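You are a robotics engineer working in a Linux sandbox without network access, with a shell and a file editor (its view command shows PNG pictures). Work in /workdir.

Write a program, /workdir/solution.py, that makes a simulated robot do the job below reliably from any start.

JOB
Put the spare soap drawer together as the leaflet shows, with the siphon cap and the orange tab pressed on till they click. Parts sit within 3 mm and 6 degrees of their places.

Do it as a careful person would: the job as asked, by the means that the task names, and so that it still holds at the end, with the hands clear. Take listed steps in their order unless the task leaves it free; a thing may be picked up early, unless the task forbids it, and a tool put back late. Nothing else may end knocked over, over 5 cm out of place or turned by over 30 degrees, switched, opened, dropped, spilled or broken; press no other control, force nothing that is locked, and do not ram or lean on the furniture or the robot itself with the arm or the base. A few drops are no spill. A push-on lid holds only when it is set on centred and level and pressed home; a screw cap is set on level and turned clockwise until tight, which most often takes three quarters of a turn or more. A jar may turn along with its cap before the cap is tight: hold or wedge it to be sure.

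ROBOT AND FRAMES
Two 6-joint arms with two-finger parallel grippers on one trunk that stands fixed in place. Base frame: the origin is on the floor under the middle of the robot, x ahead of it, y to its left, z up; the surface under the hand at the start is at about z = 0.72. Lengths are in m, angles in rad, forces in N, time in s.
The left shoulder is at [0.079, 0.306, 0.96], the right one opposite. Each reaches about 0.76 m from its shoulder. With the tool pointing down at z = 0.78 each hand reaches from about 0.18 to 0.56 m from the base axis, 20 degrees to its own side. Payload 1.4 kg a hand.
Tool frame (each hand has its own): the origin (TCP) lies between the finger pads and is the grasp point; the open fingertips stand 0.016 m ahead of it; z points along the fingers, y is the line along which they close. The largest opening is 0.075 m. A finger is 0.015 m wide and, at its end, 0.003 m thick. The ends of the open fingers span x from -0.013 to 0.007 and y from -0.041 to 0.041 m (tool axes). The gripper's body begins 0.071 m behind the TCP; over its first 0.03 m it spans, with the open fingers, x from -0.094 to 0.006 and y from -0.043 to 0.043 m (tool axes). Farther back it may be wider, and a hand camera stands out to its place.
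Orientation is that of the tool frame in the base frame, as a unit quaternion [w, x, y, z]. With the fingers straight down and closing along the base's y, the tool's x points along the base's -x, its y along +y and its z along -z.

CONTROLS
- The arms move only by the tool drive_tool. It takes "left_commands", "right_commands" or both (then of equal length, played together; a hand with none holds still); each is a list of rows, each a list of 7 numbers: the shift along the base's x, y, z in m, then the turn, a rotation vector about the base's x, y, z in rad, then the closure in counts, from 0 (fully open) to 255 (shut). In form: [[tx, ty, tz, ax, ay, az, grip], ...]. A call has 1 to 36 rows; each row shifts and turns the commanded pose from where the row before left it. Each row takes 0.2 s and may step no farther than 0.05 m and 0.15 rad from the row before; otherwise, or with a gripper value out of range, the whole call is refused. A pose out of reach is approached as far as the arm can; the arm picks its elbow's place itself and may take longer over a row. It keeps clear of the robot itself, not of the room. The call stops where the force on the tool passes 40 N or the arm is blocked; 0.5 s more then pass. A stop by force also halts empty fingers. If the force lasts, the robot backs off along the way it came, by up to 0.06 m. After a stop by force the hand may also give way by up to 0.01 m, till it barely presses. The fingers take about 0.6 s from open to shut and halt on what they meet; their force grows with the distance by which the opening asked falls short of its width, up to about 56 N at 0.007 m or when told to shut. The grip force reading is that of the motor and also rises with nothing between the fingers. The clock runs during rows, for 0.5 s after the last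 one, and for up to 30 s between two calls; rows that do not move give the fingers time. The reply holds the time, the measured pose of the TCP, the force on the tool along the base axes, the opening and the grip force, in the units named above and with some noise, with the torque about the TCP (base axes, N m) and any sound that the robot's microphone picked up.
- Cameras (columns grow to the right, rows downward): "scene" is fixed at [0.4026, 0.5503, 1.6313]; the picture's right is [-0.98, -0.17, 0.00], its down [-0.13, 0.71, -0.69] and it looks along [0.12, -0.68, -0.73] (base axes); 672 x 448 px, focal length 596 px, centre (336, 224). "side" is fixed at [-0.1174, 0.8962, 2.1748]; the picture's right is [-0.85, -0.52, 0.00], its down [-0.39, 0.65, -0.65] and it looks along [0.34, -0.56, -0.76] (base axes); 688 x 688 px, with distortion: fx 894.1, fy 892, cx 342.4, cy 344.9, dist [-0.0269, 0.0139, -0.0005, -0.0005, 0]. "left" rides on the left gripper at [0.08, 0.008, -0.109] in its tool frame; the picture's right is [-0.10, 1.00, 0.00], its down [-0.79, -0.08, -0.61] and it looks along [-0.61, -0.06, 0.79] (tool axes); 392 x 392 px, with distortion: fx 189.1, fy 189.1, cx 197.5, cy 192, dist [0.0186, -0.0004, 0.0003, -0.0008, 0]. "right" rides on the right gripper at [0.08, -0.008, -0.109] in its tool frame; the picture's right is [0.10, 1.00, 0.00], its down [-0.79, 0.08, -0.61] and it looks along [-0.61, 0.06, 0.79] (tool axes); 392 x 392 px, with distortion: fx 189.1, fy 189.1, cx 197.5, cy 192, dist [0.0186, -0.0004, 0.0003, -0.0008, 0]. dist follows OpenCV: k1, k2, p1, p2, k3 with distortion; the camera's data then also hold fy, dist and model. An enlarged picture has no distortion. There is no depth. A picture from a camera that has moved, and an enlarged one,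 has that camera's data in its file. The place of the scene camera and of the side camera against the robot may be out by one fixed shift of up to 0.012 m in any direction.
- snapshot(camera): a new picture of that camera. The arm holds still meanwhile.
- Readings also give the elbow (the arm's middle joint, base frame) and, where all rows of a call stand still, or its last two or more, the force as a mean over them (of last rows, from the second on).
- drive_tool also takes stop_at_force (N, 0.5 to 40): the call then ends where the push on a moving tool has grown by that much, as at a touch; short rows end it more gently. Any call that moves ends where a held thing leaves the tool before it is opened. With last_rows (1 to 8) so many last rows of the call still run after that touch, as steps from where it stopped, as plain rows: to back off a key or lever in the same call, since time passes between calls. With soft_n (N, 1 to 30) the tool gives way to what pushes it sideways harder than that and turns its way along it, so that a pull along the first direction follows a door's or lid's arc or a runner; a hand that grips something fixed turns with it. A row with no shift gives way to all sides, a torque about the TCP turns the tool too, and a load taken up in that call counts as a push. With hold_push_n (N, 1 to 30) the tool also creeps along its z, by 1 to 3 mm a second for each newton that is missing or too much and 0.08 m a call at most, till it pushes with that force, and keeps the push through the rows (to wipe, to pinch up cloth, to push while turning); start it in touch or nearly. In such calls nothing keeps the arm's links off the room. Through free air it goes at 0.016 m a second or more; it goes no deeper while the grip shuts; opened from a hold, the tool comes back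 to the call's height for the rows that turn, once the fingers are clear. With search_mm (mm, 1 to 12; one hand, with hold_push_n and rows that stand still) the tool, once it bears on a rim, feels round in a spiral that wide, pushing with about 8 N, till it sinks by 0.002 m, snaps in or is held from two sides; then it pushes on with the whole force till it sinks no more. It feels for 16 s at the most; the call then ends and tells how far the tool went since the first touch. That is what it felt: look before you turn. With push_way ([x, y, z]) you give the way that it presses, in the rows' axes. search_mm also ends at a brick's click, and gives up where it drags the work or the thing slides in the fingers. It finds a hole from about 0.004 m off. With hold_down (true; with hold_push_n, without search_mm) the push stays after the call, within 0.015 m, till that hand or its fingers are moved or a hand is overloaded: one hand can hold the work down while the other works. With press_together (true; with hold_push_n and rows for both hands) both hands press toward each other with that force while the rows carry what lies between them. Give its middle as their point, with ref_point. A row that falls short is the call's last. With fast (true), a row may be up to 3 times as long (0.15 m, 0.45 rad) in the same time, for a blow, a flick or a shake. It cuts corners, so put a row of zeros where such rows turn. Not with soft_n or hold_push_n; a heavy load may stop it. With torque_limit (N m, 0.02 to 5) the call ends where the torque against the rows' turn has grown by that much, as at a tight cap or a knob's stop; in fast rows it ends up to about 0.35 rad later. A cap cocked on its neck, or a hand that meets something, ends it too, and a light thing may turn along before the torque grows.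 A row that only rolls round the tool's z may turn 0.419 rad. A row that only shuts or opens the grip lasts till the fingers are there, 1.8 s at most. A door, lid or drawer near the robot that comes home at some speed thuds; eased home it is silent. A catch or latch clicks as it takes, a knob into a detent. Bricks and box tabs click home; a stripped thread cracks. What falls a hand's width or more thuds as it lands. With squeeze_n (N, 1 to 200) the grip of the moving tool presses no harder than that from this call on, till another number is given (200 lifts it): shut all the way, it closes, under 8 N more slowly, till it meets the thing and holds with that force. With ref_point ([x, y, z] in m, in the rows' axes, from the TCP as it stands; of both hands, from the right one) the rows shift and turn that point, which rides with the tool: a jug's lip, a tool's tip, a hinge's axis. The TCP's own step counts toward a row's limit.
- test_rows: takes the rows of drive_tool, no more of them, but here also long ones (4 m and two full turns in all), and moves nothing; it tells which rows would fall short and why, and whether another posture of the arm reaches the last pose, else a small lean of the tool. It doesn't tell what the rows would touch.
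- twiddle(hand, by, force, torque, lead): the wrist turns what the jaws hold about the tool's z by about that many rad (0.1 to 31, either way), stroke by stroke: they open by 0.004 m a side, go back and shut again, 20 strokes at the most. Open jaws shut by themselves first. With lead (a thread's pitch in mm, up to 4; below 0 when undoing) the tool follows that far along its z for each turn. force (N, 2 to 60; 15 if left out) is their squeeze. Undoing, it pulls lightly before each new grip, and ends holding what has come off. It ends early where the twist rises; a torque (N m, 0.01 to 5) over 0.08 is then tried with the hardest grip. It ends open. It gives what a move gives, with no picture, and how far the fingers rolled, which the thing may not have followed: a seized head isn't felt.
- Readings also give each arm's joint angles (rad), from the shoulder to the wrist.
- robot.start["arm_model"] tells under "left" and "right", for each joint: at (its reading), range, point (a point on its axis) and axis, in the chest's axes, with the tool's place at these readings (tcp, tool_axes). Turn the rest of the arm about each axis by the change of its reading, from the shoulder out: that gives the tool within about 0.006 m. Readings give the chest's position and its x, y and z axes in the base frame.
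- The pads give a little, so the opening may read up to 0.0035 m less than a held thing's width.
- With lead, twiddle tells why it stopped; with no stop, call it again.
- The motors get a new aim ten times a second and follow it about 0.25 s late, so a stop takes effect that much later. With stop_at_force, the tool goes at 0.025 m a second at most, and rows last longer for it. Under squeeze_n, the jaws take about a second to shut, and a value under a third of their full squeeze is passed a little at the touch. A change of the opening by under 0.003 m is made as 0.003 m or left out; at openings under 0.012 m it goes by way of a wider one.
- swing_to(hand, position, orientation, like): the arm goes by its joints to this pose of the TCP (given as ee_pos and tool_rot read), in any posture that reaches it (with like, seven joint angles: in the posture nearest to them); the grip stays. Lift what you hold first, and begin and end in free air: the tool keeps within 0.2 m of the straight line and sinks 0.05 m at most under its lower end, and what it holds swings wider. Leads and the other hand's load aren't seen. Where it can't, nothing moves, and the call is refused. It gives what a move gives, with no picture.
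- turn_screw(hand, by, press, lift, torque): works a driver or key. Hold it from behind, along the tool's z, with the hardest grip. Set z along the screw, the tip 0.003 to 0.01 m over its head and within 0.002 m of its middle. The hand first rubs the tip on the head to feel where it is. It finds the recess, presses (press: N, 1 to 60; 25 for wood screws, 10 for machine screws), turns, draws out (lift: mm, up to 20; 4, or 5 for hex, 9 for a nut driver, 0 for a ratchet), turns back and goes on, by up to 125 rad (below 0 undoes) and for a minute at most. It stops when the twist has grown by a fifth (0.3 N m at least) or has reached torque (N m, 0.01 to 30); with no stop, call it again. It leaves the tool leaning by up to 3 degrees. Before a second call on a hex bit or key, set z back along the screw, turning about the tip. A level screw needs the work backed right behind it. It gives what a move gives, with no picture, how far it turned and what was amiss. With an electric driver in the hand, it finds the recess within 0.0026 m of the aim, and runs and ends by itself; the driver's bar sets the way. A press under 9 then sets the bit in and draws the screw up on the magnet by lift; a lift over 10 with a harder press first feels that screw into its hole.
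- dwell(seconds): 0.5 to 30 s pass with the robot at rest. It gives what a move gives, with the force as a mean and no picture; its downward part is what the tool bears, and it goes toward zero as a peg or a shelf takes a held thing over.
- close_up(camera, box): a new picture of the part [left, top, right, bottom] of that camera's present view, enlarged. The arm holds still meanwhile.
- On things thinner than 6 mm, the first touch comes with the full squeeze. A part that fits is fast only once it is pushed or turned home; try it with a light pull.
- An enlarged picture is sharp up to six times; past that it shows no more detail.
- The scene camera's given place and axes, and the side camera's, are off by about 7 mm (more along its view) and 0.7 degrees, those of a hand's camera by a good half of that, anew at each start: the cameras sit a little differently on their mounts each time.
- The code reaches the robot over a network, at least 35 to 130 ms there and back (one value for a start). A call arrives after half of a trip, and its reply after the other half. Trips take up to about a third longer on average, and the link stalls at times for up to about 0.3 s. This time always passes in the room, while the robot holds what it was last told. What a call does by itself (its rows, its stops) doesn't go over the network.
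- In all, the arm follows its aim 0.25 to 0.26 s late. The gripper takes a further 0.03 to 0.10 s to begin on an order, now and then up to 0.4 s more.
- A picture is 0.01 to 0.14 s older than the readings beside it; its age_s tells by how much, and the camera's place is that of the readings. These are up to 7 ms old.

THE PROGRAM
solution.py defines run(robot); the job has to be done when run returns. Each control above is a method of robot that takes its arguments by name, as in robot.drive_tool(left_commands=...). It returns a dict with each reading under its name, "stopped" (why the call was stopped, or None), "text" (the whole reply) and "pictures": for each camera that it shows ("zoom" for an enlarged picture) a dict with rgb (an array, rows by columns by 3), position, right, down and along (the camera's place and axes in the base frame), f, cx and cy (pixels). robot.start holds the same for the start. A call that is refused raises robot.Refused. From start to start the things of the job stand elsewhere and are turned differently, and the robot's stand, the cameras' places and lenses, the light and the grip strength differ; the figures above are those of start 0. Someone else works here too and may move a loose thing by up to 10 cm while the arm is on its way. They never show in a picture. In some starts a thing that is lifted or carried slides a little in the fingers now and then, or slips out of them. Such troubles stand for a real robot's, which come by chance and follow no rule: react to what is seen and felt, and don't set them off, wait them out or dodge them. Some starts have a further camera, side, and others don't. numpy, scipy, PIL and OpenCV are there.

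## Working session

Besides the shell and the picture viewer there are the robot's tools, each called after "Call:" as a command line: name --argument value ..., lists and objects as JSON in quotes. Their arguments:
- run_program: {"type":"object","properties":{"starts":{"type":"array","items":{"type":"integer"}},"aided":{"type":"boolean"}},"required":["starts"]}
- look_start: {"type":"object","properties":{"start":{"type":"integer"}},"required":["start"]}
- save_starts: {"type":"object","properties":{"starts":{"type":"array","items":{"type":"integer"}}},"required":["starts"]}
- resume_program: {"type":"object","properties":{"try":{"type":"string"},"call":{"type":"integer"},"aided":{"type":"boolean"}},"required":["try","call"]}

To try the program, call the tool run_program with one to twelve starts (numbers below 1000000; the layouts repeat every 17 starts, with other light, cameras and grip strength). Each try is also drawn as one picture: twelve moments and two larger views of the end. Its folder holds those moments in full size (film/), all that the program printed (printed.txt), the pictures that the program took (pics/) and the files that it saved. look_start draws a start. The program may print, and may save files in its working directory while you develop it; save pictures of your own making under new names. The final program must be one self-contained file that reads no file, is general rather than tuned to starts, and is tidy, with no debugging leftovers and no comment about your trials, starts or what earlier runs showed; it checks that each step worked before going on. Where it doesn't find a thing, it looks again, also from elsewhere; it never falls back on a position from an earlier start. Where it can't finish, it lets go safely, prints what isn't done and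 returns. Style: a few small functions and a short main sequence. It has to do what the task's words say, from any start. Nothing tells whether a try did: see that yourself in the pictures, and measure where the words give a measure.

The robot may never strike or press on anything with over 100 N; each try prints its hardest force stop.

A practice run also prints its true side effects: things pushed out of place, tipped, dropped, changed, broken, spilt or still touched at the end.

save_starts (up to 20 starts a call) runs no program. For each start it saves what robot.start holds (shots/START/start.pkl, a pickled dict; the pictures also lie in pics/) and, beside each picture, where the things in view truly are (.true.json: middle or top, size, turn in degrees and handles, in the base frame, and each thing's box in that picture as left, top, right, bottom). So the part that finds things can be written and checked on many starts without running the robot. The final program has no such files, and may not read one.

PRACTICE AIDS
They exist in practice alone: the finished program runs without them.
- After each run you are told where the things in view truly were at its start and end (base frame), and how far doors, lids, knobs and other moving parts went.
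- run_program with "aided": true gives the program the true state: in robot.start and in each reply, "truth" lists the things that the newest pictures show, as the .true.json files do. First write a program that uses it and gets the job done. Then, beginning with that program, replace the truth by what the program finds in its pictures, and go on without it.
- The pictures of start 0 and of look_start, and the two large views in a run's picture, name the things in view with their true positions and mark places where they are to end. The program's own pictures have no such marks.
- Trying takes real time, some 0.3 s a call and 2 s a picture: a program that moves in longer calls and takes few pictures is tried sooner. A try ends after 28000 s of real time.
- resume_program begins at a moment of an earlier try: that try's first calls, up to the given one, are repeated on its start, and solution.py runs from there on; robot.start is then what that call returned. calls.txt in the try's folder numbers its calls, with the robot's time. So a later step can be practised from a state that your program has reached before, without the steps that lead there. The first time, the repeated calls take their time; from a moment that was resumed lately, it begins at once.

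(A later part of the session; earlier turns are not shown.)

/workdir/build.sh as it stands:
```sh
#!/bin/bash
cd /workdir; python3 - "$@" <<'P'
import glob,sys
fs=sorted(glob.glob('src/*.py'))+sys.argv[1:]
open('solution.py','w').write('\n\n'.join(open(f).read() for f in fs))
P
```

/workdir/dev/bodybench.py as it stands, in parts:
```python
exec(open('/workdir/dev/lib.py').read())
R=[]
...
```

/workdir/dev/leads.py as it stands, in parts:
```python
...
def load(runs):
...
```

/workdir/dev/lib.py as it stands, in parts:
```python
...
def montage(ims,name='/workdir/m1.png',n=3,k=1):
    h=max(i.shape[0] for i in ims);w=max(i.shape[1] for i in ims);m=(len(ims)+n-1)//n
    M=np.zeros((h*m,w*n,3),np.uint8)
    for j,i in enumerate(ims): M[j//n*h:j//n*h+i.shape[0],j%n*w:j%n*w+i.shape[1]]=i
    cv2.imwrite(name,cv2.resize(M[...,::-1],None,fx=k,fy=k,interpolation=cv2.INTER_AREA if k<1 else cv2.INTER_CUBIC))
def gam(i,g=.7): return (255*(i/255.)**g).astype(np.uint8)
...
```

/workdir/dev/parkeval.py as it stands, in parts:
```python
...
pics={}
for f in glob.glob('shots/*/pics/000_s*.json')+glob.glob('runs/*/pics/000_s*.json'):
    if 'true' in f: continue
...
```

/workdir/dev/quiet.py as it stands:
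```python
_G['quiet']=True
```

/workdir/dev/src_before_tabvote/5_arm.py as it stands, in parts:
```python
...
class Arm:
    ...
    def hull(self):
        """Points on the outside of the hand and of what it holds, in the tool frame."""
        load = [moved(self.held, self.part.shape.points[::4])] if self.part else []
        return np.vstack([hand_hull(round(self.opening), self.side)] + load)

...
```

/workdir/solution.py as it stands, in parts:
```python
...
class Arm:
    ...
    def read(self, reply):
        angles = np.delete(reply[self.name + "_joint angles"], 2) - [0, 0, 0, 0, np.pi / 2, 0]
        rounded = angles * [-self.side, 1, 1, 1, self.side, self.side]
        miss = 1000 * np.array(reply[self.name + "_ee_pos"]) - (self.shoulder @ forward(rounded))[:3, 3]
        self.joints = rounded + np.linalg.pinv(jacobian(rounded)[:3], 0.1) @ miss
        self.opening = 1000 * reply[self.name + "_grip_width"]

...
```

```bash
cd /workdir && cat src/8_plan.py
```

```text
# ---------------------------------------------------------------- planning

JAW_ROOM, RELEASE_ROOM = 16.0, 7.0
REGRASP_COST, FAR = 3.0, 680
Step = namedtuple("Step", "part arm grasp width skew spot cost")


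@lru_cache(None)
def clear_grasps(part, rescue):
    """The grasps in which the hand keeps off the part itself; those far from its middle cost more."""
    found = []
    for grip in [*part.grips, *part.rescue_grips * rescue]:
        grasps = grasps_on(*grip)
        hulls = np.vstack([hand_hull(round(grasps.widths[0] + room), side) for room, side in ((5, 1), (JAW_ROOM, -1))])
        for points in np.array_split(hulls, 20):
            spots, clear = moved(grasps.poses, points), True
            for solid in part.shape.solids:
                clear &= ~((spots > solid.corners.min(0) - 2.6) & (spots < solid.corners.max(0) + 2.6)).all(2).any(1)
            grasps = some(grasps, clear)
        middle = moved(inv(grasps.poses @ PADS), part.shape.middle)
        depth = moved(inv(grasps.poses), part.shape.corners)[..., 2].min(1)
        costs = grasps.costs + part.weight * norm(middle, axis=1) / 40
        found.append(some(grasps._replace(costs=costs), (depth > -50) | (part in (BODY, PANEL))))
    return Grasps(*map(np.concatenate, zip(*found)))


def reach_costs(arm, terrain, tools, openings, lift, slack=0.0):
    """How awkward it is to put the tool at these poses and to lift it from there; inf where it cannot."""
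    costs = arm.strain(tools, 0.06 - 0.015 * slack) + 0.8 * (1 + tools[..., 2, 2])
    costs[tools[..., 2, 2] > 0.1] = np.inf
    openings = np.broadcast_to(np.minimum(openings, 75), costs.shape)
    for opening in np.unique(openings):
        chosen = np.isfinite(costs) & (openings == opening)
        tightness = terrain.tightness(tools[chosen], hand_hull(round(opening), arm.side), slack)
        costs[chosen] += np.where(arm.room(shift(z=lift) @ tools[chosen]) > 0.02, tightness, np.inf)
    return costs


def seat_costs(cell, arm, part, grasps, headings, slack=0.0):
    """The cost of ending each grasp with the part at its place, with the best heading and fall for it."""
    falls = np.linspace(0, part.fall + slack, 1 + int((part.fall + slack) / 3))
    terrain, tools = cell.terrain(part), (cell.goal(part) @ headings)[:, None] @ grasps.poses
    costs, fall = np.full(tools.shape[:2], np.inf), np.zeros(tools.shape[:2])
    able = tools[..., 2, 2] < 0.1
    costs[able] = arm.strain(shift(z=part.rise + part.apron + 10) @ tools[able], 0.06 - 0.015 * slack) / 2
    able = np.isfinite(costs)
    openings = np.broadcast_to(grasps.widths + RELEASE_ROOM, able.shape)[able]
    ends = np.array([reach_costs(arm, terrain, shift(z=z) @ tools[able], openings, 0, slack) + z / 15 for z in falls])
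    costs[able] += ends.min(0)
    fall[able] = falls[ends.argmin(0)]
    best = costs.argmin(0)
    return costs.min(0), headings[best], fall[best, np.arange(len(best))]


def swivelled(tools, angle):
    """Tool poses turned about the upright through the finger pads."""
    pads = shift(*np.moveaxis((tools @ PADS)[..., :3, 3], -1, 0))
    return pads @ turn(Z, angle) @ inv(pads) @ tools


def varied(grasps, costs):
    """The cheapest grasp of each kind of approach."""
    order = np.argsort(costs)[:np.isfinite(costs).sum()]
    kinds = np.round(grasps.poses[order, :3, 1:3] * 7).reshape(-1, 6)
    return order[np.unique(kinds, axis=0, return_index=True)[1]]


def spot_costs(cell, part, spots):
    """How badly each pose suits for setting the part down: inf unless it is on the board with room around it."""
    terrain, points = cell.terrain(part), moved(spots, part.shape.points[::9])
    foot = moved(spots, part.shape.corners)[..., 2].min(1)
    free = (terrain.under(points, 1).min(1) == 0) & (terrain.under(points, 16).max(1) == 0) & (abs(foot) < 0.1)
    brink = (abs(points[..., :2] - [0, -60]) - [320, 70]).max((1, 2)).clip(0) / 100
    crowded = (terrain.under(points, 70).max(1) > 20) | (abs(points[..., 0]).min(1) < 100)
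    topples = (spots[:, 2, 2] > 0.9) & (part is GATE)
    sooner = [cell.poses[other][:3, 3] for other in PARTS[:PARTS.index(part)] if other in cell.poses]
    in_the_way = sum((200 - norm(points - place, axis=2).min(1)).clip(0) / 100 for place in sooner[:1])
    return np.where(free, brink + 0.5 * crowded + 20 * topples + in_the_way, np.inf)


def free_spots(cell, part, rests, count):
    """Poses in which the part can be set down, many of them at the board's front edge."""
    found = []
    for rest in rests:
        x, y, yaw = cell.rng.uniform([-400, -280, -np.pi], [400, 90, np.pi], (8 * count, 3)).T
        outline = moved(turn(Z, yaw) @ rest, part.shape.corners)
        spots = shift(x, np.maximum(y, -226 + 30 * (part is CAP) - outline[..., 1].min(1))) @ turn(Z, yaw) @ rest
        found.append(spots[spot_costs(cell, part, spots) < np.inf][:count])
    return np.concatenate(found)


def grounded(part, pose):
    """The pose with the part's lowest point on the board, if it is about there or seems sunk into it."""
    corners = moved(pose, part.shape.corners)
    foot, within_board = corners[:, 2].min(), (abs(corners[:, :2] - [0, -60]) < [425, 175]).all()
    return shift(z=-foot * (foot < 4.5 and (within_board or foot > -4.5))) @ pose


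def pick_costs(cell, part, grasps, skew=0.0, without=None):
    """For each arm and grasp, how awkward it is to take the part; more so unseen, or as it has failed before."""
    pose, terrain = grounded(part, cell.poses[part]), cell.terrain(part, without)
    tools, middle = swivelled(pose @ grasps.poses, skew), moved(pose, part.shape.middle)
    failures = sum(norm(gap(tool, tools) / np.repeat([8, 0.25], 3), axis=1) < 1 for tool in cell.failed_grasps)
    return np.array([grasps.costs + 2 * failures + 3 * terrain.hides(middle, (tools @ arm.mount)[:, :3, 3])
                     + reach_costs(arm, terrain, tools, grasps.widths + JAW_ROOM, 35) for arm in cell.arms])


def sure_seat_costs(cell, arm, part, grasps):
    """Seat costs that also count how it would go if the part swung a little in the jaws."""
    costs = seat_costs(cell, arm, part, grasps, part.symmetries)[0]
    able = some(grasps, costs < np.inf)
    for swing in DEG * np.array([-10, -5, 5, 10] if part is GATE else [-5, 5]):
        swung = able._replace(poses=able.poses @ twisted(PADS, [0, 0, 0, 0, swing, 0]))
        costs[costs < np.inf] += 1.2 * (seat_costs(cell, arm, part, swung, part.symmetries, 3)[0] > 7)
    return costs


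def plan_move(cell, part, pose):
    """The step that takes a part in the easiest way that also suits this pose for it, if there is one."""
    grasps = clear_grasps(part, part.tipped(cell.poses[part]))
    costs = pick_costs(cell, part, grasps) + [arm.strain(pose @ grasps.poses) for arm in cell.arms]
    side, k = np.unravel_index(costs.argmin(), costs.shape)
    if costs.min() < np.inf:
        return Step(part, cell.arms[side], grasps.poses[k], grasps.widths[k], 0, pose, costs.min())


def plan_pull(cell, part):
    """Frees the drawer body's way and draws it nearer if the part's place is too far; and back before the panel."""
    body = cell.poses[BODY]
    if part is PANEL and norm(body[:2, 3]) > 18:
        return plan_move(cell, BODY, np.eye(4))
    if body[1, 3] < -50 or min(norm((cell.goal(part) - arm.base)[:2, 3]) for arm in cell.arms) < FAR:
        return None
    way = shift(y=np.arange(-20, -73 - body[1, 3], -5)) @ body
    for other, pose in cell.poses.items():
        if other is not BODY:
            way = way[Terrain([(other.shape.solids, pose)]).clearance(way, BODY.shape.points, 7) > 0]
            if len(way) == 0:
                return plan_move(cell, other, shift(z=30) @ pose)
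    return plan_move(cell, BODY, way[-1])


def plan_clearing(cell, part):
    """The step that takes a neighbour away if the part is much harder to get at for it."""
    grasps = clear_grasps(part, part.tipped(cell.poses[part]))
    cost = min(pick_costs(cell, part, grasps).min(), 99)
    for other, pose in cell.poses.items():
        if cost > 4 and other not in (part, BODY) and pick_costs(cell, part, grasps, 0, other).min() < cost - 2.5:
            return plan_move(cell, other, shift(z=30) @ pose)


def plan_step(cell, part):
    """The next pick and place. A part that is out of reach squarely is taken askew and swivels in the jaws."""
    grasps = clear_grasps(part, part.tipped(cell.poses[part]))
    seats = np.array([sure_seat_costs(cell, arm, part, grasps) for arm in cell.arms])
    for skew in DEG * np.array([0, 12, -12, 24, -24, 36, -36]):
        picks = pick_costs(cell, part, grasps, skew)
        costs, spots = picks + seats, np.full(seats.shape, None)
        if costs.min() > picks.min() + seats.min() + REGRASP_COST:
            add_detours(cell, part, grasps, picks, seats, costs, spots)
        side, k = np.unravel_index(costs.argmin(), costs.shape)
        if costs.min() < np.inf:
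            return Step(part, cell.arms[side], grasps.poses[k], grasps.widths[k], skew, spots[side, k], costs.min())
    del cell.poses[part]
    raise Trouble(f"no hand gets the {part.name} to its place")


def add_detours(cell, part, grasps, picks, seats, costs, first_spots):
    """Enters in `costs` and `first_spots` where it pays to set the part down, once or more, and take it anew."""
    tipped, terrain = part.tipped(cell.poses[part]), cell.terrain(part)
    rests = part.rests[1:] if part is GATE else part.rests[:None if tipped else 1]
    spots = free_spots(cell, part, rests, 200 if tipped else 600)
    chosen = []
    for rest in rests:
        tips = moved(rest @ grasps.poses, [(x, 0, FINGER[-1, 0]) for x in FINGER[-1, 1:3]])[..., 2].min(1)
        lying_costs = grasps.costs + np.where(tips > 1.7, 3 / tips.clip(1.2, 8) ** 1.5, np.inf)
        chosen += [varied(grasps, row + lying_costs) for row in [*picks, *seats, *[0] * tipped]]
    chosen = np.unique(np.concatenate(chosen))
    poses, openings = grasps.poses[chosen], grasps.widths[chosen] + JAW_ROOM
    holds = np.array([np.vstack([reach_costs(arm, terrain, batch[:, None] @ poses, openings, 35, slack=-0.5)
                                 for batch in np.array_split(spots, 30)]) for arm in cell.arms])
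    onward, stops = seats[:, chosen], REGRASP_COST + spot_costs(cell, part, spots)
    for _ in range(4):
        from_spot = (holds + grasps.costs[chosen] + onward[:, None]).min((0, 2))
        via = holds + (from_spot + stops)[:, None]
        onward = np.minimum(onward, via.min(1))
    for side, k in zip(*np.nonzero(onward < seats[:, chosen])):
        costs[side, chosen[k]] = picks[side, chosen[k]] + onward[side, k]
        first_spots[side, chosen[k]] = spots[via[side, :, k].argmin()]


def plan_press(cell, part):
    """How shut fingers best bear on the middle of a part's top: arm, tool pose on the part, touching point."""
    top = moved(cell.poses[part], [0, 0, part.shape.corners[:, 2].max()])
    heading, tilt, roll = cell.rng.uniform([-np.pi, 0, -np.pi], [np.pi, 80 * DEG, np.pi], (40000, 3)).T
    tools = shift(*top) @ turn(Z, heading) @ turn(X, tilt) @ turn(Z, roll) @ TOOL_DOWN @ shift(z=-FINGER[-1, 0])
    corners = moved(tools, [(x, y, FINGER[-1, 0]) for x in FINGER[-1, 1:3] for y in (-3, 3)])
    sunk = top[2] - corners[..., 2]
    weights = np.exp(2 * (sunk - sunk.max(1, keepdims=True)))[..., None]
    touch = (corners * weights).sum(1) / weights.sum(1)
    tools = shift(top[0] - touch[:, 0], top[1] - touch[:, 1], sunk.max(1)) @ tools
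    terrain, levers = cell.terrain(part), norm((tools @ inv(WRIST_TO_TOOL))[:, :2, 3] - top[:2], axis=1)
    costs = np.array([reach_costs(arm, terrain, shift(z=-3) @ tools, 0, 25) for arm in cell.arms])
    costs += tilt ** 2 / 2 + (levers / 110) ** 2
    side, k = np.unravel_index(costs.argmin(), costs.shape)
    if costs.min() == np.inf:
        raise Trouble(f"no hand gets at the top of the {part.name}")
    return cell.arms[side], inv(cell.poses[part]) @ tools[k], inv(tools[k]) @ shift(*top)
```

```bash
cd /workdir && cat > dev/names.py <<'P'
import ast,builtins,symtable,re
src=open('/workdir/solution.py').read();G={};exec(compile(src,'s','exec'),G)
def walk(t):
    for s in t.get_symbols():
        if s.is_global() and s.is_referenced() and s.get_name() not in G and not hasattr(builtins,s.get_name()): print('UNDEFINED',t.get_name(),s.get_name())
        if t.get_type()=='function' and s.is_local() and not s.is_referenced() and s.get_name() not in('_','self','.0') and not any(c.lookup(s.get_name()) for c in t.get_children() if s.get_name() in c.get_identifiers()): print('unused local',t.get_name(),s.get_name())
    for c in t.get_children(): walk(c)
walk(symtable.symtable(src,'s','exec'))
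for n in list(G)+re.findall(r'    def (\w+)',src):
    if not n.startswith('__') and len(re.findall(r'\b'+n+r'\b',src))<2: print('unused',n)
P
python3 dev/names.py; cp solution.py dev/clean_043.py; wc -l solution.py
```

```text
UNDEFINED top x
UNDEFINED top z
UNDEFINED top y
UNDEFINED top a
UNDEFINED top b
UNDEFINED top c
UNDEFINED top step
UNDEFINED top tilt
UNDEFINED top roll
UNDEFINED top heading
unused local frustum ring
unused local frustum face
unused local frustum wanted
unused local genexpr r
unused local tub z0
unused local tub z1
unused local tub x
unused local tub y
unused local buried surface
unused local grid_solids spans
unused local edges_near line
unused local edges_near along
unused local edge_maps dx
unused local edge_maps dy
unused local along_sight rolls
unused local along_sight sight
unused local hand_hull opening
unused local hand_hull inner
unused local hand_hull outer
unused local clearance margin
unused local things without
unused local close_views cell
unused local close_views part
unused local close_views pose
unused local close_views margin
unused local genexpr lie
unused local audit views
unused local seat_costs terrain
unused local seat_costs openings
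unused local pick_costs terrain
unused local pick_costs middle
unused local pick_costs failures
unused local add_detours terrain
unused local add_detours lying_costs
unused local add_detours poses
unused local add_detours openings
unused local add_detours arm
unused local plan_press terrain
unused local fixed_views focus
unused local showing shape
unused local showing pose
unused local locate scenery
unused local let_go terrain
unused local check_seat left_at
1998 solution.py
```

Call:
run_program --starts '[417,418,419,420,421,422,423,424,425,426,427,428]'

```text
start 417: the program ran to its end; ended at 1149 s after 556 calls; force stops 0; side effects: none; picture: runs/043_start417/film.png
truly, at the start (base frame, m): liquid gate middle [0.415, 0.258, 0.759], turned -3.0 degrees; powder sieve middle [0.448, 0.173, 0.76], turned -42.0 degrees; softener cup middle [0.551, -0.233, 0.757], turned 119.0 degrees; softener grid middle [0.431, -0.285, 0.74], turned 100.0 degrees; drawer front panel middle [0.542, 0.272, 0.763], turned 69.0 degrees; siphon cap middle [0.537, 0.137, 0.737], turned -109.0 degrees; release tab middle [0.399, -0.014, 0.736], turned 179.0 degrees; soap drawer board middle [0.512, 0.032, 0.732], turned -93.0 degrees; soap drawer body middle [0.572, 0.029, 0.758], turned -93.0 degrees
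truly, at the end (base frame, m): liquid gate middle [0.594, 0.078, 0.763], turned 87.0 degrees; powder sieve middle [0.635, -0.03, 0.764], turned -93.0 degrees; softener cup middle [0.541, 0.025, 0.761], turned -93.0 degrees; softener grid middle [0.541, 0.025, 0.795], turned 86.0 degrees; drawer front panel middle [0.479, 0.035, 0.765], turned -93.0 degrees; release tab middle [0.633, 0.019, 0.786], turned -93.0 degrees
Trying again: something was moved meanwhile.

start 418: the program ran to its end; ended at 1194 s after 554 calls; force stops 0; side effects: none; picture: runs/043_start418/film.png
truly, at the start (base frame, m): liquid gate middle [0.389, 0.216, 0.759], turned -10.0 degrees; powder sieve middle [0.367, 0.314, 0.76], turned -63.0 degrees; softener cup middle [0.453, -0.217, 0.757], turned 62.0 degrees; softener grid middle [0.277, -0.425, 0.737], turned 71.0 degrees; drawer front panel middle [0.522, 0.282, 0.763], turned 100.0 degrees; siphon cap middle [0.379, 0.109, 0.737], turned -59.0 degrees; release tab middle [0.346, -0.13, 0.736], turned 139.0 degrees; soap drawer board middle [0.461, -0.019, 0.732], turned -100.0 degrees; soap drawer body middle [0.52, -0.029, 0.758], turned -100.0 degrees
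truly, at the end (base frame, m): liquid gate middle [0.547, 0.016, 0.763], turned 80.0 degrees; powder sieve middle [0.575, -0.095, 0.764], turned -100.0 degrees; softener cup middle [0.489, -0.03, 0.761], turned -100.0 degrees; softener grid middle [0.488, -0.031, 0.795], turned -100.0 degrees; drawer front panel middle [0.428, -0.013, 0.765], turned -100.0 degrees; release tab middle [0.579, -0.046, 0.786], turned 80.0 degrees

start 419: the program ran to its end; ended at 1295 s after 608 calls; force stops 0; side effects: none; picture: runs/043_start419/film.png
truly, at the start (base frame, m): liquid gate middle [0.506, 0.093, 0.759], turned -13.0 degrees; powder sieve middle [0.704, 0.108, 0.76], turned 55.0 degrees; softener cup middle [0.507, -0.324, 0.757], turned -96.0 degrees; softener grid middle [0.416, -0.424, 0.74], turned -68.0 degrees; drawer front panel middle [0.64, 0.099, 0.763], turned -104.0 degrees; siphon cap middle [0.454, -0.121, 0.737], turned -128.0 degrees; release tab middle [0.531, -0.443, 0.736], turned -124.0 degrees; soap drawer board middle [0.562, -0.147, 0.732], turned -103.0 degrees; soap drawer body middle [0.62, -0.16, 0.758], turned -103.0 degrees
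truly, at the end (base frame, m): liquid gate middle [0.65, -0.117, 0.763], turned -103.0 degrees; powder sieve middle [0.672, -0.23, 0.764], turned 77.0 degrees; softener cup middle [0.589, -0.16, 0.761], turned -103.0 degrees; softener grid middle [0.589, -0.16, 0.795], turned -103.0 degrees; drawer front panel middle [0.53, -0.139, 0.765], turned -103.0 degrees; release tab middle [0.679, -0.181, 0.786], turned -103.0 degrees

start 420: the program ran to its end; ended at 1507 s after 687 calls; force stops 0; side effects: none; picture: runs/043_start420/film.png
truly, at the start (base frame, m): liquid gate middle [0.366, 0.251, 0.759], turned 3.0 degrees; powder sieve middle [0.327, 0.352, 0.76], turned -144.0 degrees; softener cup middle [0.542, -0.142, 0.757], turned 76.0 degrees; softener grid middle [0.524, -0.31, 0.74], turned -162.0 degrees; drawer front panel middle [0.51, 0.352, 0.763], turned 106.0 degrees; siphon cap middle [0.359, -0.04, 0.737], turned 93.0 degrees; release tab middle [0.31, 0.057, 0.734], turned 91.0 degrees; soap drawer board middle [0.487, 0.037, 0.732], turned -87.0 degrees; soap drawer body middle [0.547, 0.04, 0.758], turned -87.0 degrees
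truly, at the end (base frame, m): liquid gate middle [0.563, 0.091, 0.763], turned -87.0 degrees; powder sieve middle [0.615, -0.012, 0.764], turned -87.0 degrees; softener cup middle [0.516, 0.032, 0.761], turned -87.0 degrees; softener grid middle [0.516, 0.032, 0.795], turned -87.0 degrees; drawer front panel middle [0.453, 0.036, 0.765], turned -87.0 degrees; release tab middle [0.608, 0.037, 0.786], turned 93.0 degrees
Trying again: the cap is not where it was.
Trying again: the part slipped out of the fingers.

start 421: the program ran to its end; ended at 1228 s after 580 calls; force stops 0; side effects: none; picture: runs/043_start421/film.png
truly, at the start (base frame, m): liquid gate middle [0.519, 0.142, 0.759], turned -12.0 degrees; powder sieve middle [0.503, 0.013, 0.76], turned -113.0 degrees; softener cup middle [0.472, -0.232, 0.757], turned -175.0 degrees; softener grid middle [0.511, -0.457, 0.74], turned 92.0 degrees; drawer front panel middle [0.554, 0.298, 0.763], turned 18.0 degrees; siphon cap middle [0.551, 0.053, 0.737], turned 162.0 degrees; release tab middle [0.426, -0.076, 0.736], turned -98.0 degrees; soap drawer board middle [0.582, -0.096, 0.732], turned -102.0 degrees; soap drawer body middle [0.641, -0.109, 0.758], turned -102.0 degrees
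truly, at the end (base frame, m): liquid gate middle [0.67, -0.063, 0.763], turned -102.0 degrees; powder sieve middle [0.694, -0.176, 0.764], turned -102.0 degrees; softener cup middle [0.609, -0.108, 0.761], turned -102.0 degrees; softener grid middle [0.609, -0.108, 0.795], turned 78.0 degrees; drawer front panel middle [0.549, -0.089, 0.765], turned -102.0 degrees; release tab middle [0.699, -0.127, 0.786], turned -102.0 degrees

start 422: the program ran to its end; ended at 1092 s after 521 calls; force stops 0; side effects: none; picture: runs/043_start422/film.png
truly, at the start (base frame, m): liquid gate middle [0.497, 0.073, 0.759], turned -4.0 degrees; powder sieve middle [0.455, -0.045, 0.76], turned 117.0 degrees; softener cup middle [0.577, -0.447, 0.757], turned -98.0 degrees; softener grid middle [0.594, -0.378, 0.74], turned 86.0 degrees; drawer front panel middle [0.517, 0.219, 0.763], turned -165.0 degrees; siphon cap middle [0.628, -0.323, 0.737], turned 24.0 degrees; release tab middle [0.399, -0.372, 0.734], turned -124.0 degrees
truly, at the end (base frame, m): liquid gate middle [0.675, -0.11, 0.763], turned -94.0 degrees; powder sieve middle [0.715, -0.218, 0.764], turned 86.0 degrees; softener cup middle [0.622, -0.163, 0.761], turned -94.0 degrees; softener grid middle [0.622, -0.163, 0.795], turned 86.0 degrees; drawer front panel middle [0.56, -0.152, 0.765], turned -94.0 degrees; release tab middle [0.714, -0.169, 0.786], turned -94.0 degrees

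start 423: the program ran to its end; ended at 1018 s after 485 calls; force stops 0; side effects: none; picture: runs/043_start423/film.png
truly, at the start (base frame, m): liquid gate middle [0.308, 0.251, 0.759], turned 12.0 degrees; powder sieve middle [0.347, 0.425, 0.76], turned 23.0 degrees; softener cup middle [0.387, -0.076, 0.757], turned 9.0 degrees; softener grid middle [0.572, -0.167, 0.74], turned -172.0 degrees; drawer front panel middle [0.484, 0.267, 0.763], turned 87.0 degrees; siphon cap middle [0.408, -0.185, 0.737], turned 36.0 degrees; release tab middle [0.509, -0.075, 0.736], turned -75.0 degrees; soap drawer board middle [0.46, 0.057, 0.732], turned -78.0 degrees; soap drawer body middle [0.519, 0.07, 0.758], turned -78.0 degrees
truly, at the end (base frame, m): liquid gate middle [0.528, 0.123, 0.763], turned -78.0 degrees; powder sieve middle [0.595, 0.028, 0.764], turned -78.0 degrees; softener cup middle [0.49, 0.057, 0.761], turned -78.0 degrees; softener grid middle [0.49, 0.057, 0.795], turned 102.0 degrees; drawer front panel middle [0.427, 0.051, 0.765], turned -78.0 degrees; release tab middle [0.58, 0.076, 0.786], turned -78.0 degrees; soap drawer board middle [0.46, 0.057, 0.732], turned -78.0 degrees; soap drawer body middle [0.518, 0.07, 0.758], turned -78.0 degrees

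start 424: the program ran to its end; ended at 1178 s after 551 calls; force stops 0; side effects: none; picture: runs/043_start424/film.png
truly, at the start (base frame, m): liquid gate middle [0.383, 0.27, 0.759], turned -4.0 degrees; powder sieve middle [0.41, 0.351, 0.76], turned -56.0 degrees; softener cup middle [0.502, -0.182, 0.757], turned -17.0 degrees; softener grid middle [0.389, -0.347, 0.737], turned 155.0 degrees; drawer front panel middle [0.435, 0.207, 0.763], turned 173.0 degrees; siphon cap middle [0.393, -0.076, 0.737], turned 5.0 degrees; release tab middle [0.292, -0.062, 0.734], turned 90.0 degrees; soap drawer board middle [0.477, 0.042, 0.732], turned -94.0 degrees; soap drawer body middle [0.537, 0.038, 0.758], turned -94.0 degrees
truly, at the end (base frame, m): liquid gate middle [0.56, 0.086, 0.763], turned 86.0 degrees; powder sieve middle [0.599, -0.022, 0.764], turned -94.0 degrees; softener cup middle [0.506, 0.035, 0.761], turned -94.0 degrees; softener grid middle [0.506, 0.035, 0.795], turned -94.0 degrees; drawer front panel middle [0.444, 0.045, 0.765], turned -94.0 degrees; release tab middle [0.598, 0.028, 0.786], turned 86.0 degrees; soap drawer board middle [0.477, 0.042, 0.732], turned -94.0 degrees
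Trying again: the cap is not where it was.

start 425: the program ran to its end; ended at 1108 s after 546 calls; force stops 0; side effects: none; picture: runs/043_start425/film.png
truly, at the start (base frame, m): liquid gate middle [0.496, 0.041, 0.759], turned -13.0 degrees; powder sieve middle [0.622, 0.008, 0.76], turned -51.0 degrees; softener cup middle [0.536, -0.501, 0.757], turned -158.0 degrees; softener grid middle [0.398, -0.499, 0.74], turned 130.0 degrees; drawer front panel middle [0.671, 0.129, 0.763], turned 162.0 degrees; siphon cap middle [0.548, -0.398, 0.737], turned 24.0 degrees; release tab middle [0.505, -0.331, 0.736], turned -41.0 degrees
truly, at the end (base frame, m): liquid gate middle [0.644, -0.166, 0.763], turned -103.0 degrees; powder sieve middle [0.666, -0.28, 0.764], turned -103.0 degrees; softener cup middle [0.583, -0.211, 0.761], turned -103.0 degrees; softener grid middle [0.582, -0.211, 0.795], turned 77.0 degrees; drawer front panel middle [0.523, -0.19, 0.765], turned -103.0 degrees; release tab middle [0.672, -0.231, 0.786], turned -103.0 degrees; soap drawer board middle [0.555, -0.198, 0.732], turned -103.0 degrees

start 426: the program ran to its end; ended at 1697 s after 753 calls; force stops 0; side effects: none; picture: runs/043_start426/film.png
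truly, at the start (base frame, m): liquid gate middle [0.495, 0.229, 0.759], turned 5.0 degrees; powder sieve middle [0.592, 0.152, 0.76], turned -20.0 degrees; softener cup middle [0.523, -0.101, 0.757], turned -70.0 degrees; softener grid middle [0.544, -0.372, 0.74], turned -125.0 degrees; drawer front panel middle [0.479, 0.118, 0.763], turned -69.0 degrees; siphon cap middle [0.446, -0.013, 0.733], turned 133.0 degrees; release tab middle [0.508, -0.282, 0.736], turned -140.0 degrees; soap drawer board middle [0.625, 0.02, 0.732], turned -85.0 degrees
truly, at the end (base frame, m): liquid gate middle [0.693, 0.077, 0.764], turned 94.0 degrees; powder sieve middle [0.746, -0.025, 0.765], turned -86.0 degrees; softener cup middle [0.647, 0.018, 0.762], turned -86.0 degrees; softener grid middle [0.647, 0.018, 0.796], turned -86.0 degrees; drawer front panel middle [0.583, 0.02, 0.767], turned -86.0 degrees; release tab middle [0.738, 0.024, 0.786], turned -86.0 degrees
Trying again: the part slipped out of the fingers.
Trying again: something was moved meanwhile.
Trying again: the part slipped out of the fingers.

start 427: the program ran to its end; ended at 1224 s after 555 calls; force stops 0; side effects: none; picture: runs/043_start427/film.png
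truly, at the start (base frame, m): liquid gate middle [0.456, 0.194, 0.759], turned -11.0 degrees; powder sieve middle [0.657, 0.25, 0.76], turned 99.0 degrees; softener cup middle [0.528, -0.263, 0.757], turned -5.0 degrees; softener grid middle [0.38, -0.42, 0.74], turned -88.0 degrees; drawer front panel middle [0.616, 0.077, 0.763], turned -176.0 degrees; siphon cap middle [0.467, -0.193, 0.737], turned 63.0 degrees; release tab middle [0.335, -0.158, 0.736], turned 93.0 degrees
truly, at the end (base frame, m): liquid gate middle [0.608, -0.01, 0.763], turned -101.0 degrees; powder sieve middle [0.634, -0.123, 0.764], turned 79.0 degrees; softener cup middle [0.549, -0.056, 0.761], turned -101.0 degrees; softener grid middle [0.549, -0.056, 0.795], turned -101.0 degrees; drawer front panel middle [0.488, -0.038, 0.765], turned -101.0 degrees; release tab middle [0.639, -0.074, 0.786], turned 79.0 degrees

start 428: the program ran to its end; ended at 1127 s after 547 calls; force stops 0; side effects: none; picture: runs/043_start428/film.png
truly, at the start (base frame, m): liquid gate middle [0.339, 0.218, 0.759], turned 3.0 degrees; powder sieve middle [0.275, 0.325, 0.76], turned -174.0 degrees; softener cup middle [0.429, -0.156, 0.757], turned 32.0 degrees; softener grid middle [0.323, -0.337, 0.736], turned 96.0 degrees; drawer front panel middle [0.471, 0.258, 0.763], turned 78.0 degrees; siphon cap middle [0.44, -0.368, 0.737], turned 20.0 degrees; release tab middle [0.33, -0.089, 0.736], turned 159.0 degrees; soap drawer board middle [0.46, 0.004, 0.732], turned -87.0 degrees; soap drawer body middle [0.52, 0.007, 0.758], turned -87.0 degrees
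truly, at the end (base frame, m): liquid gate middle [0.538, 0.057, 0.763], turned -87.0 degrees; powder sieve middle [0.589, -0.046, 0.764], turned -87.0 degrees; softener cup middle [0.49, -0.002, 0.761], turned -87.0 degrees; softener grid middle [0.49, -0.001, 0.795], turned -87.0 degrees; drawer front panel middle [0.427, 0.002, 0.765], turned -87.0 degrees; release tab middle [0.582, 0.003, 0.786], turned -87.0 degrees
```

```bash
cd /workdir; ls runs/043_start426 runs/043_start426/film; head -5 runs/043_start426/calls.txt; cat > /tmp/end.py <<'P'
import numpy as np
E={417:"594 78 763 87;635 -30 764 -93;541 25 761 -93;541 25 795 86;479 35 765 -93;633 19 786 -93",
418:"547 16 763 80;575 -95 764 -100;489 -30 761 -100;488 -31 795 -100;428 -13 765 -100;579 -46 786 80",
419:"650 -117 763 -103;672 -230 764 77;589 -160 761 -103;589 -160 795 -103;530 -139 765 -103;679 -181 786 -103",
420:"563 91 763 -87;615 -12 764 -87;516 32 761 -87;516 32 795 -87;453 36 765 -87;608 37 786 93",
421:"670 -63 763 -102;694 -176 764 -102;609 -108 761 -102;609 -108 795 78;549 -89 765 -102;699 -127 786 -102",
422:"675 -110 763 -94;715 -218 764 86;622 -163 761 -94;622 -163 795 86;560 -152 765 -94;714 -169 786 -94",
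423:"528 123 763 -78;595 28 764 -78;490 57 761 -78;490 57 795 102;427 51 765 -78;580 76 786 -78",
424:"560 86 763 86;599 -22 764 -94;506 35 761 -94;506 35 795 -94;444 45 765 -94;598 28 786 86",
425:"644 -166 763 -103;666 -280 764 -103;583 -211 761 -103;582 -211 795 77;523 -190 765 -103;672 -231 786 -103",
426:"693 77 764 94;746 -25 765 -86;647 18 762 -86;647 18 796 -86;583 20 767 -86;738 24 786 -86",
427:"608 -10 763 -101;634 -123 764 79;549 -56 761 -101;549 -56 795 -101;488 -38 765 -101;639 -74 786 79",
428:"538 57 763 -87;589 -46 764 -87;490 -2 761 -87;490 -1 795 -87;427 2 765 -87;582 3 786 -87"}
N=np.array([-49.5+20j,56+66.5j,6.5-29.5j,6.5-29.5j,0-92.6j,6.5+62j])
for s,t in E.items():
    a=np.array([[float(v) for v in p.split()] for p in t.split(';')]);P=a[:,0]+1j*a[:,1]
    r=((P-P.mean())*np.conj(N-N.mean())).sum();r/=abs(r);res=P-P.mean()-r*(N-N.mean());b=P.mean()-r*N.mean()
    print(s,'max xy miss %.1f'%abs(res).max(),'dz',a[:,2]-[763,764,761,795,765,786],'max turn %.1f'%abs((a[:,3]-np.angle(r,1)+90)%180-90).max(),'body %.0f %.0f'%(b.real,b.imag))
P
python3 /tmp/end.py
```

```text
runs/043_start426:
calls.txt
film
film.png
pics
printed.txt
solution.py

runs/043_start426/film:
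00_0s.png
01_134s.png
02_249s.png
03_428s.png
04_564s.png
05_768s.png
06_1033s.png
07_1207s.png
08_1326s.png
09_1454s.png
10_1511s.png
11_1697s.png
1 3.2 s drive_tool
2 7.0 s drive_tool
3 7.1 s snapshot
4 9.3 s close_up
5 9.6 s snapshot
417 max xy miss 0.6 dz [0. 0. 0. 0. 0. 0.] max turn 0.7 body 571 30
418 max xy miss 1.0 dz [0. 0. 0. 0. 0. 0.] max turn 0.2 body 519 -29
419 max xy miss 0.6 dz [0. 0. 0. 0. 0. 0.] max turn 0.2 body 620 -160
420 max xy miss 0.5 dz [0. 0. 0. 0. 0. 0.] max turn 0.1 body 545 40
421 max xy miss 0.7 dz [0. 0. 0. 0. 0. 0.] max turn 0.3 body 640 -108
422 max xy miss 0.5 dz [0. 0. 0. 0. 0. 0.] max turn 0.3 body 652 -158
423 max xy miss 0.9 dz [0. 0. 0. 0. 0. 0.] max turn 0.3 body 518 70
424 max xy miss 0.7 dz [0. 0. 0. 0. 0. 0.] max turn 0.1 body 536 39
425 max xy miss 1.0 dz [0. 0. 0. 0. 0. 0.] max turn 0.3 body 613 -211
426 max xy miss 0.5 dz [1. 1. 1. 1. 2. 0.] max turn 0.2 body 676 26
427 max xy miss 0.6 dz [0. 0. 0. 0. 0. 0.] max turn 0.1 body 579 -55
428 max xy miss 0.8 dz [0. 0. 0. 0. 0. 0.] max turn 0.3 body 520 7
```

View /workdir/runs/043_start426/film.png

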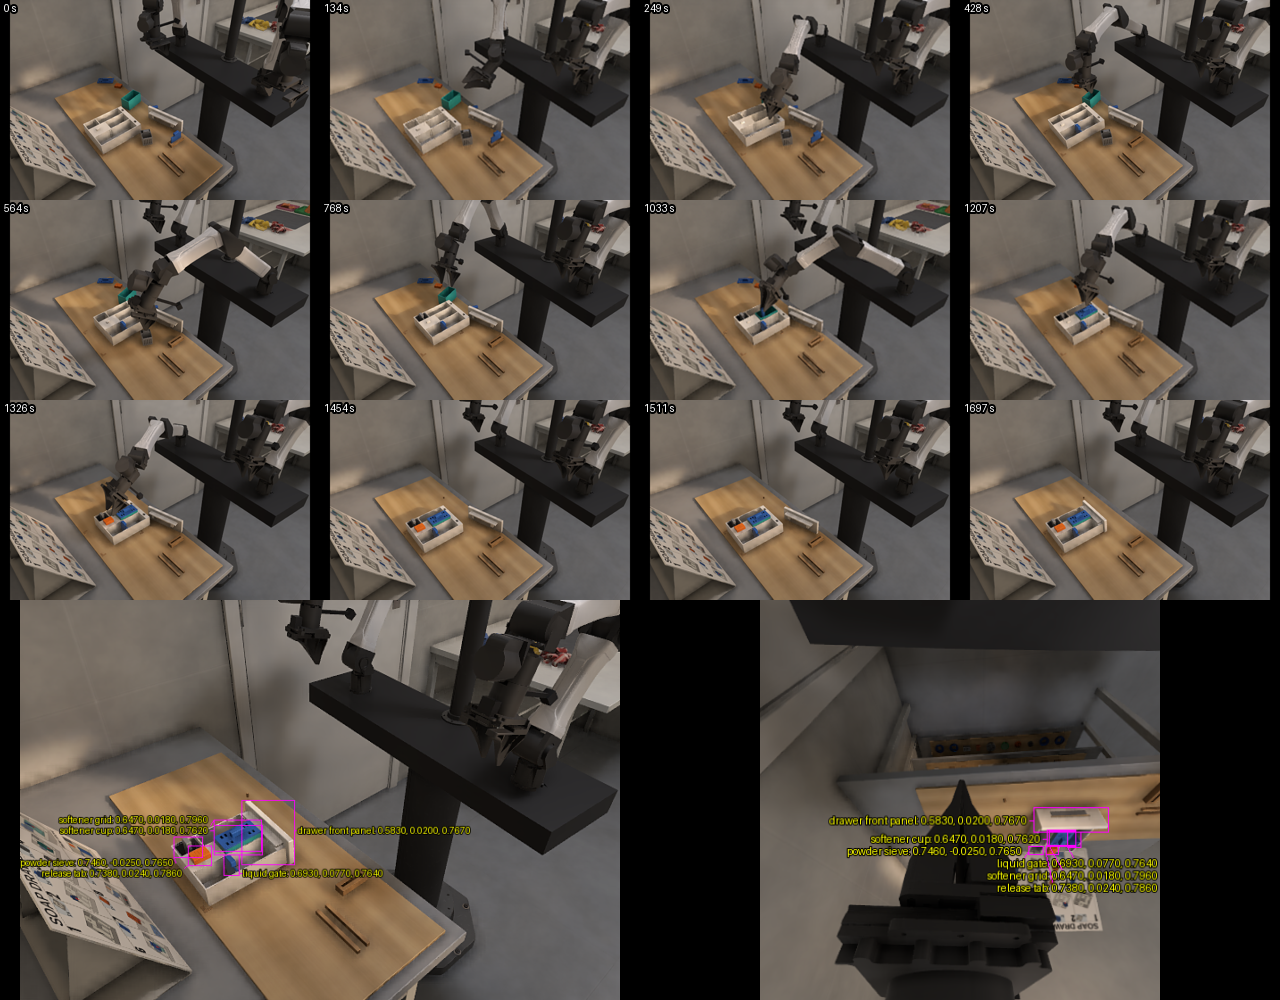

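```bash
cd /workdir && cat > dev/capcheck.py <<'P'
exec(open('/workdir/dev/lib.py').read())
ims=[]
for d in sorted(glob.glob(f'/workdir/runs/{sys.argv[1]}_start*')):
    fixed=[json.load(open(f))['position'] for f in glob.glob(d+'/pics/000_s*.json') if 'true' not in f]
    fs=sorted([f[:-4] for f in glob.glob(d+'/pics/*zoom.png')],key=lambda f:int(f.split('/')[-1].split('_')[0]))
    rows=[]
    for f in fs[len(fs)//3:]:
        j=json.load(open(f+'.json'))
        if not any(np.allclose(j['position'],p,atol=1e-3) for p in fixed): continue
        im=cv2.imread(f+'.png')[...,::-1];r,g,b=np.log(cv2.blur(im,(3,3))+12.).transpose(2,0,1)
        teal=(np.hypot((r-g).clip(-.6,.6)+.52,b-g+.04)<.22).astype(np.uint8);blue=np.hypot((r-g).clip(-.6,.6)+.33,(b-g).clip(-.7,.55)-.43)<.22
        n,lab,st,_=cv2.connectedComponentsWithStats(teal)
        if n<2: continue
        k=1+st[1:,4].argmax();hull=cv2.fillConvexPoly(np.zeros_like(teal),cv2.convexHull(np.argwhere(lab==k)[:,::-1].astype(np.int32)),1)>0
        share=blue[hull].mean()
        if st[k,4]>2500 and .015<share<.12 and st[k,4]/hull.sum()>.8: rows.append((f,im,st[k]))
    f,im,s=rows[-1];cx,cy=s[0]+s[2]//2,s[1]+s[3]//2;h=int(max(s[2],s[3])*.75);P=np.pad(im,((h,h),(h,h),(0,0)))
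    c=cv2.resize(gam(P[cy:cy+2*h,cx:cx+2*h]),(250,250));cv2.putText(c,d[-3:]+' '+f.split('/')[-1],(4,16),0,.5,(255,255,0),1);ims.append(c)
montage(ims,n=6)
P
python3 dev/capcheck.py 043
```

```text
(no output)
```

View /workdir/m1.png

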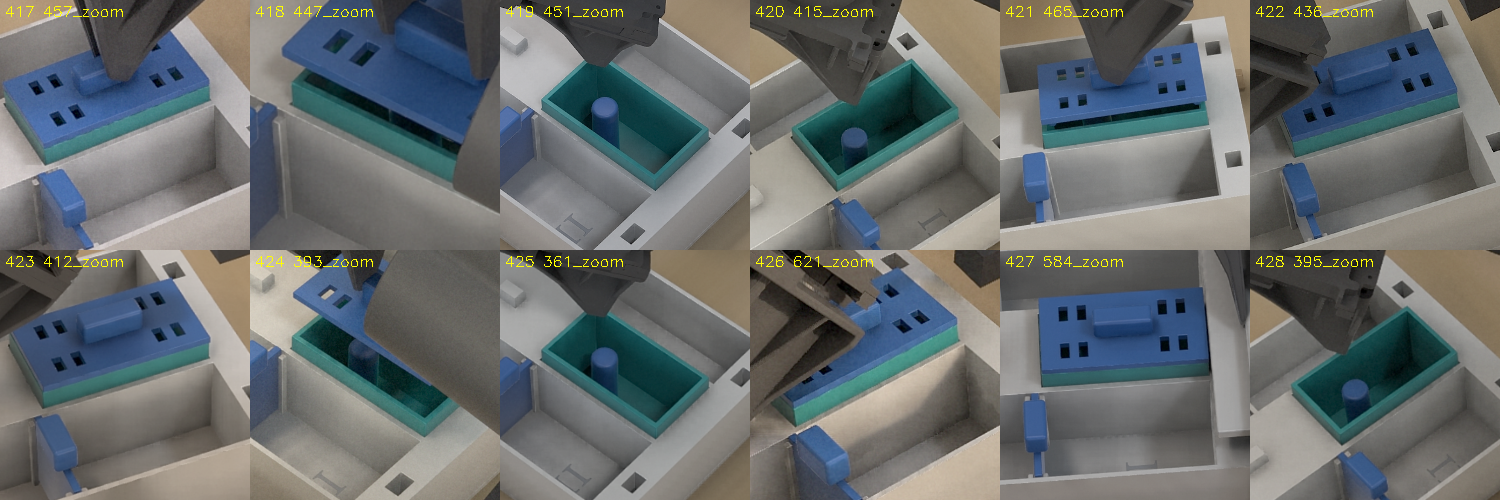

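```bash
cd /workdir && sed -i 's/and st\[k,4\]\/hull.sum()>.8:/and st[k,4]\/hull.sum()>.75 and blue[st[k,1]:st[k,1]+st[k,3],st[k,0]:st[k,0]+st[k,2]].sum()<.2*st[k,4]:/' dev/capcheck.py && python3 dev/capcheck.py 043
```

```text
(no output)
```

View /workdir/m1.png

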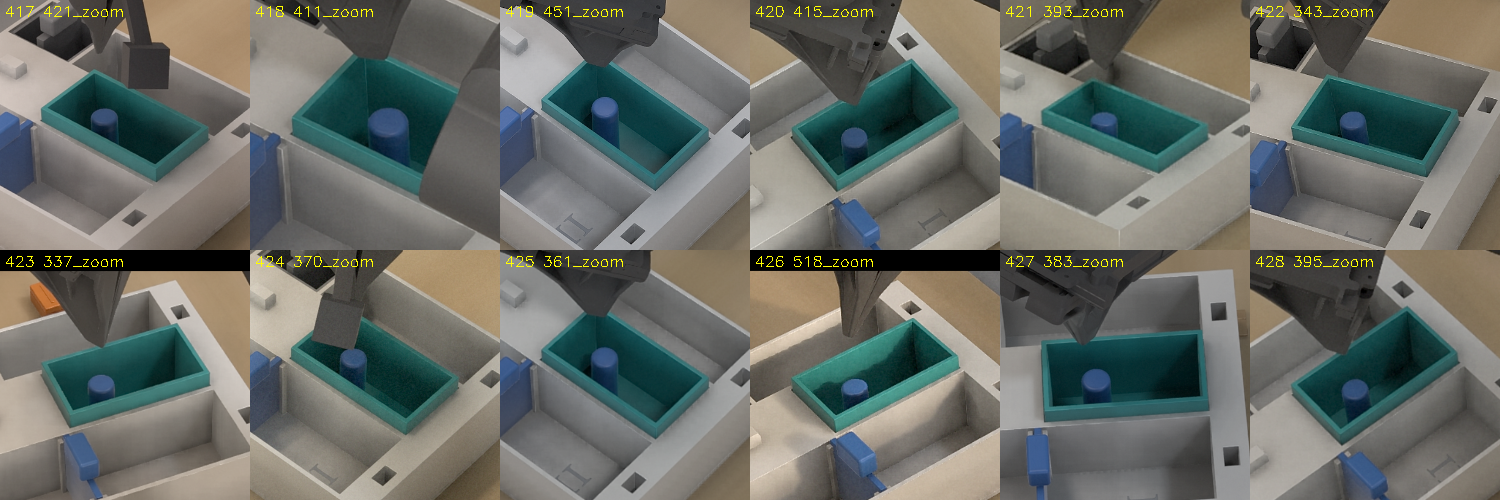

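```bash
cd /workdir && cat dev/noside.py && ./build.sh dev/debug.py dev/quiet.py dev/noside.py && df -h /workdir | tail -1
```

```text
_ci2=Cell.__init__
def _c2(s,r): _ci2(s,r);s.cameras.pop('side',None)
Cell.__init__=_c2
/dev/vda        252G   19G   63G  23% /
```

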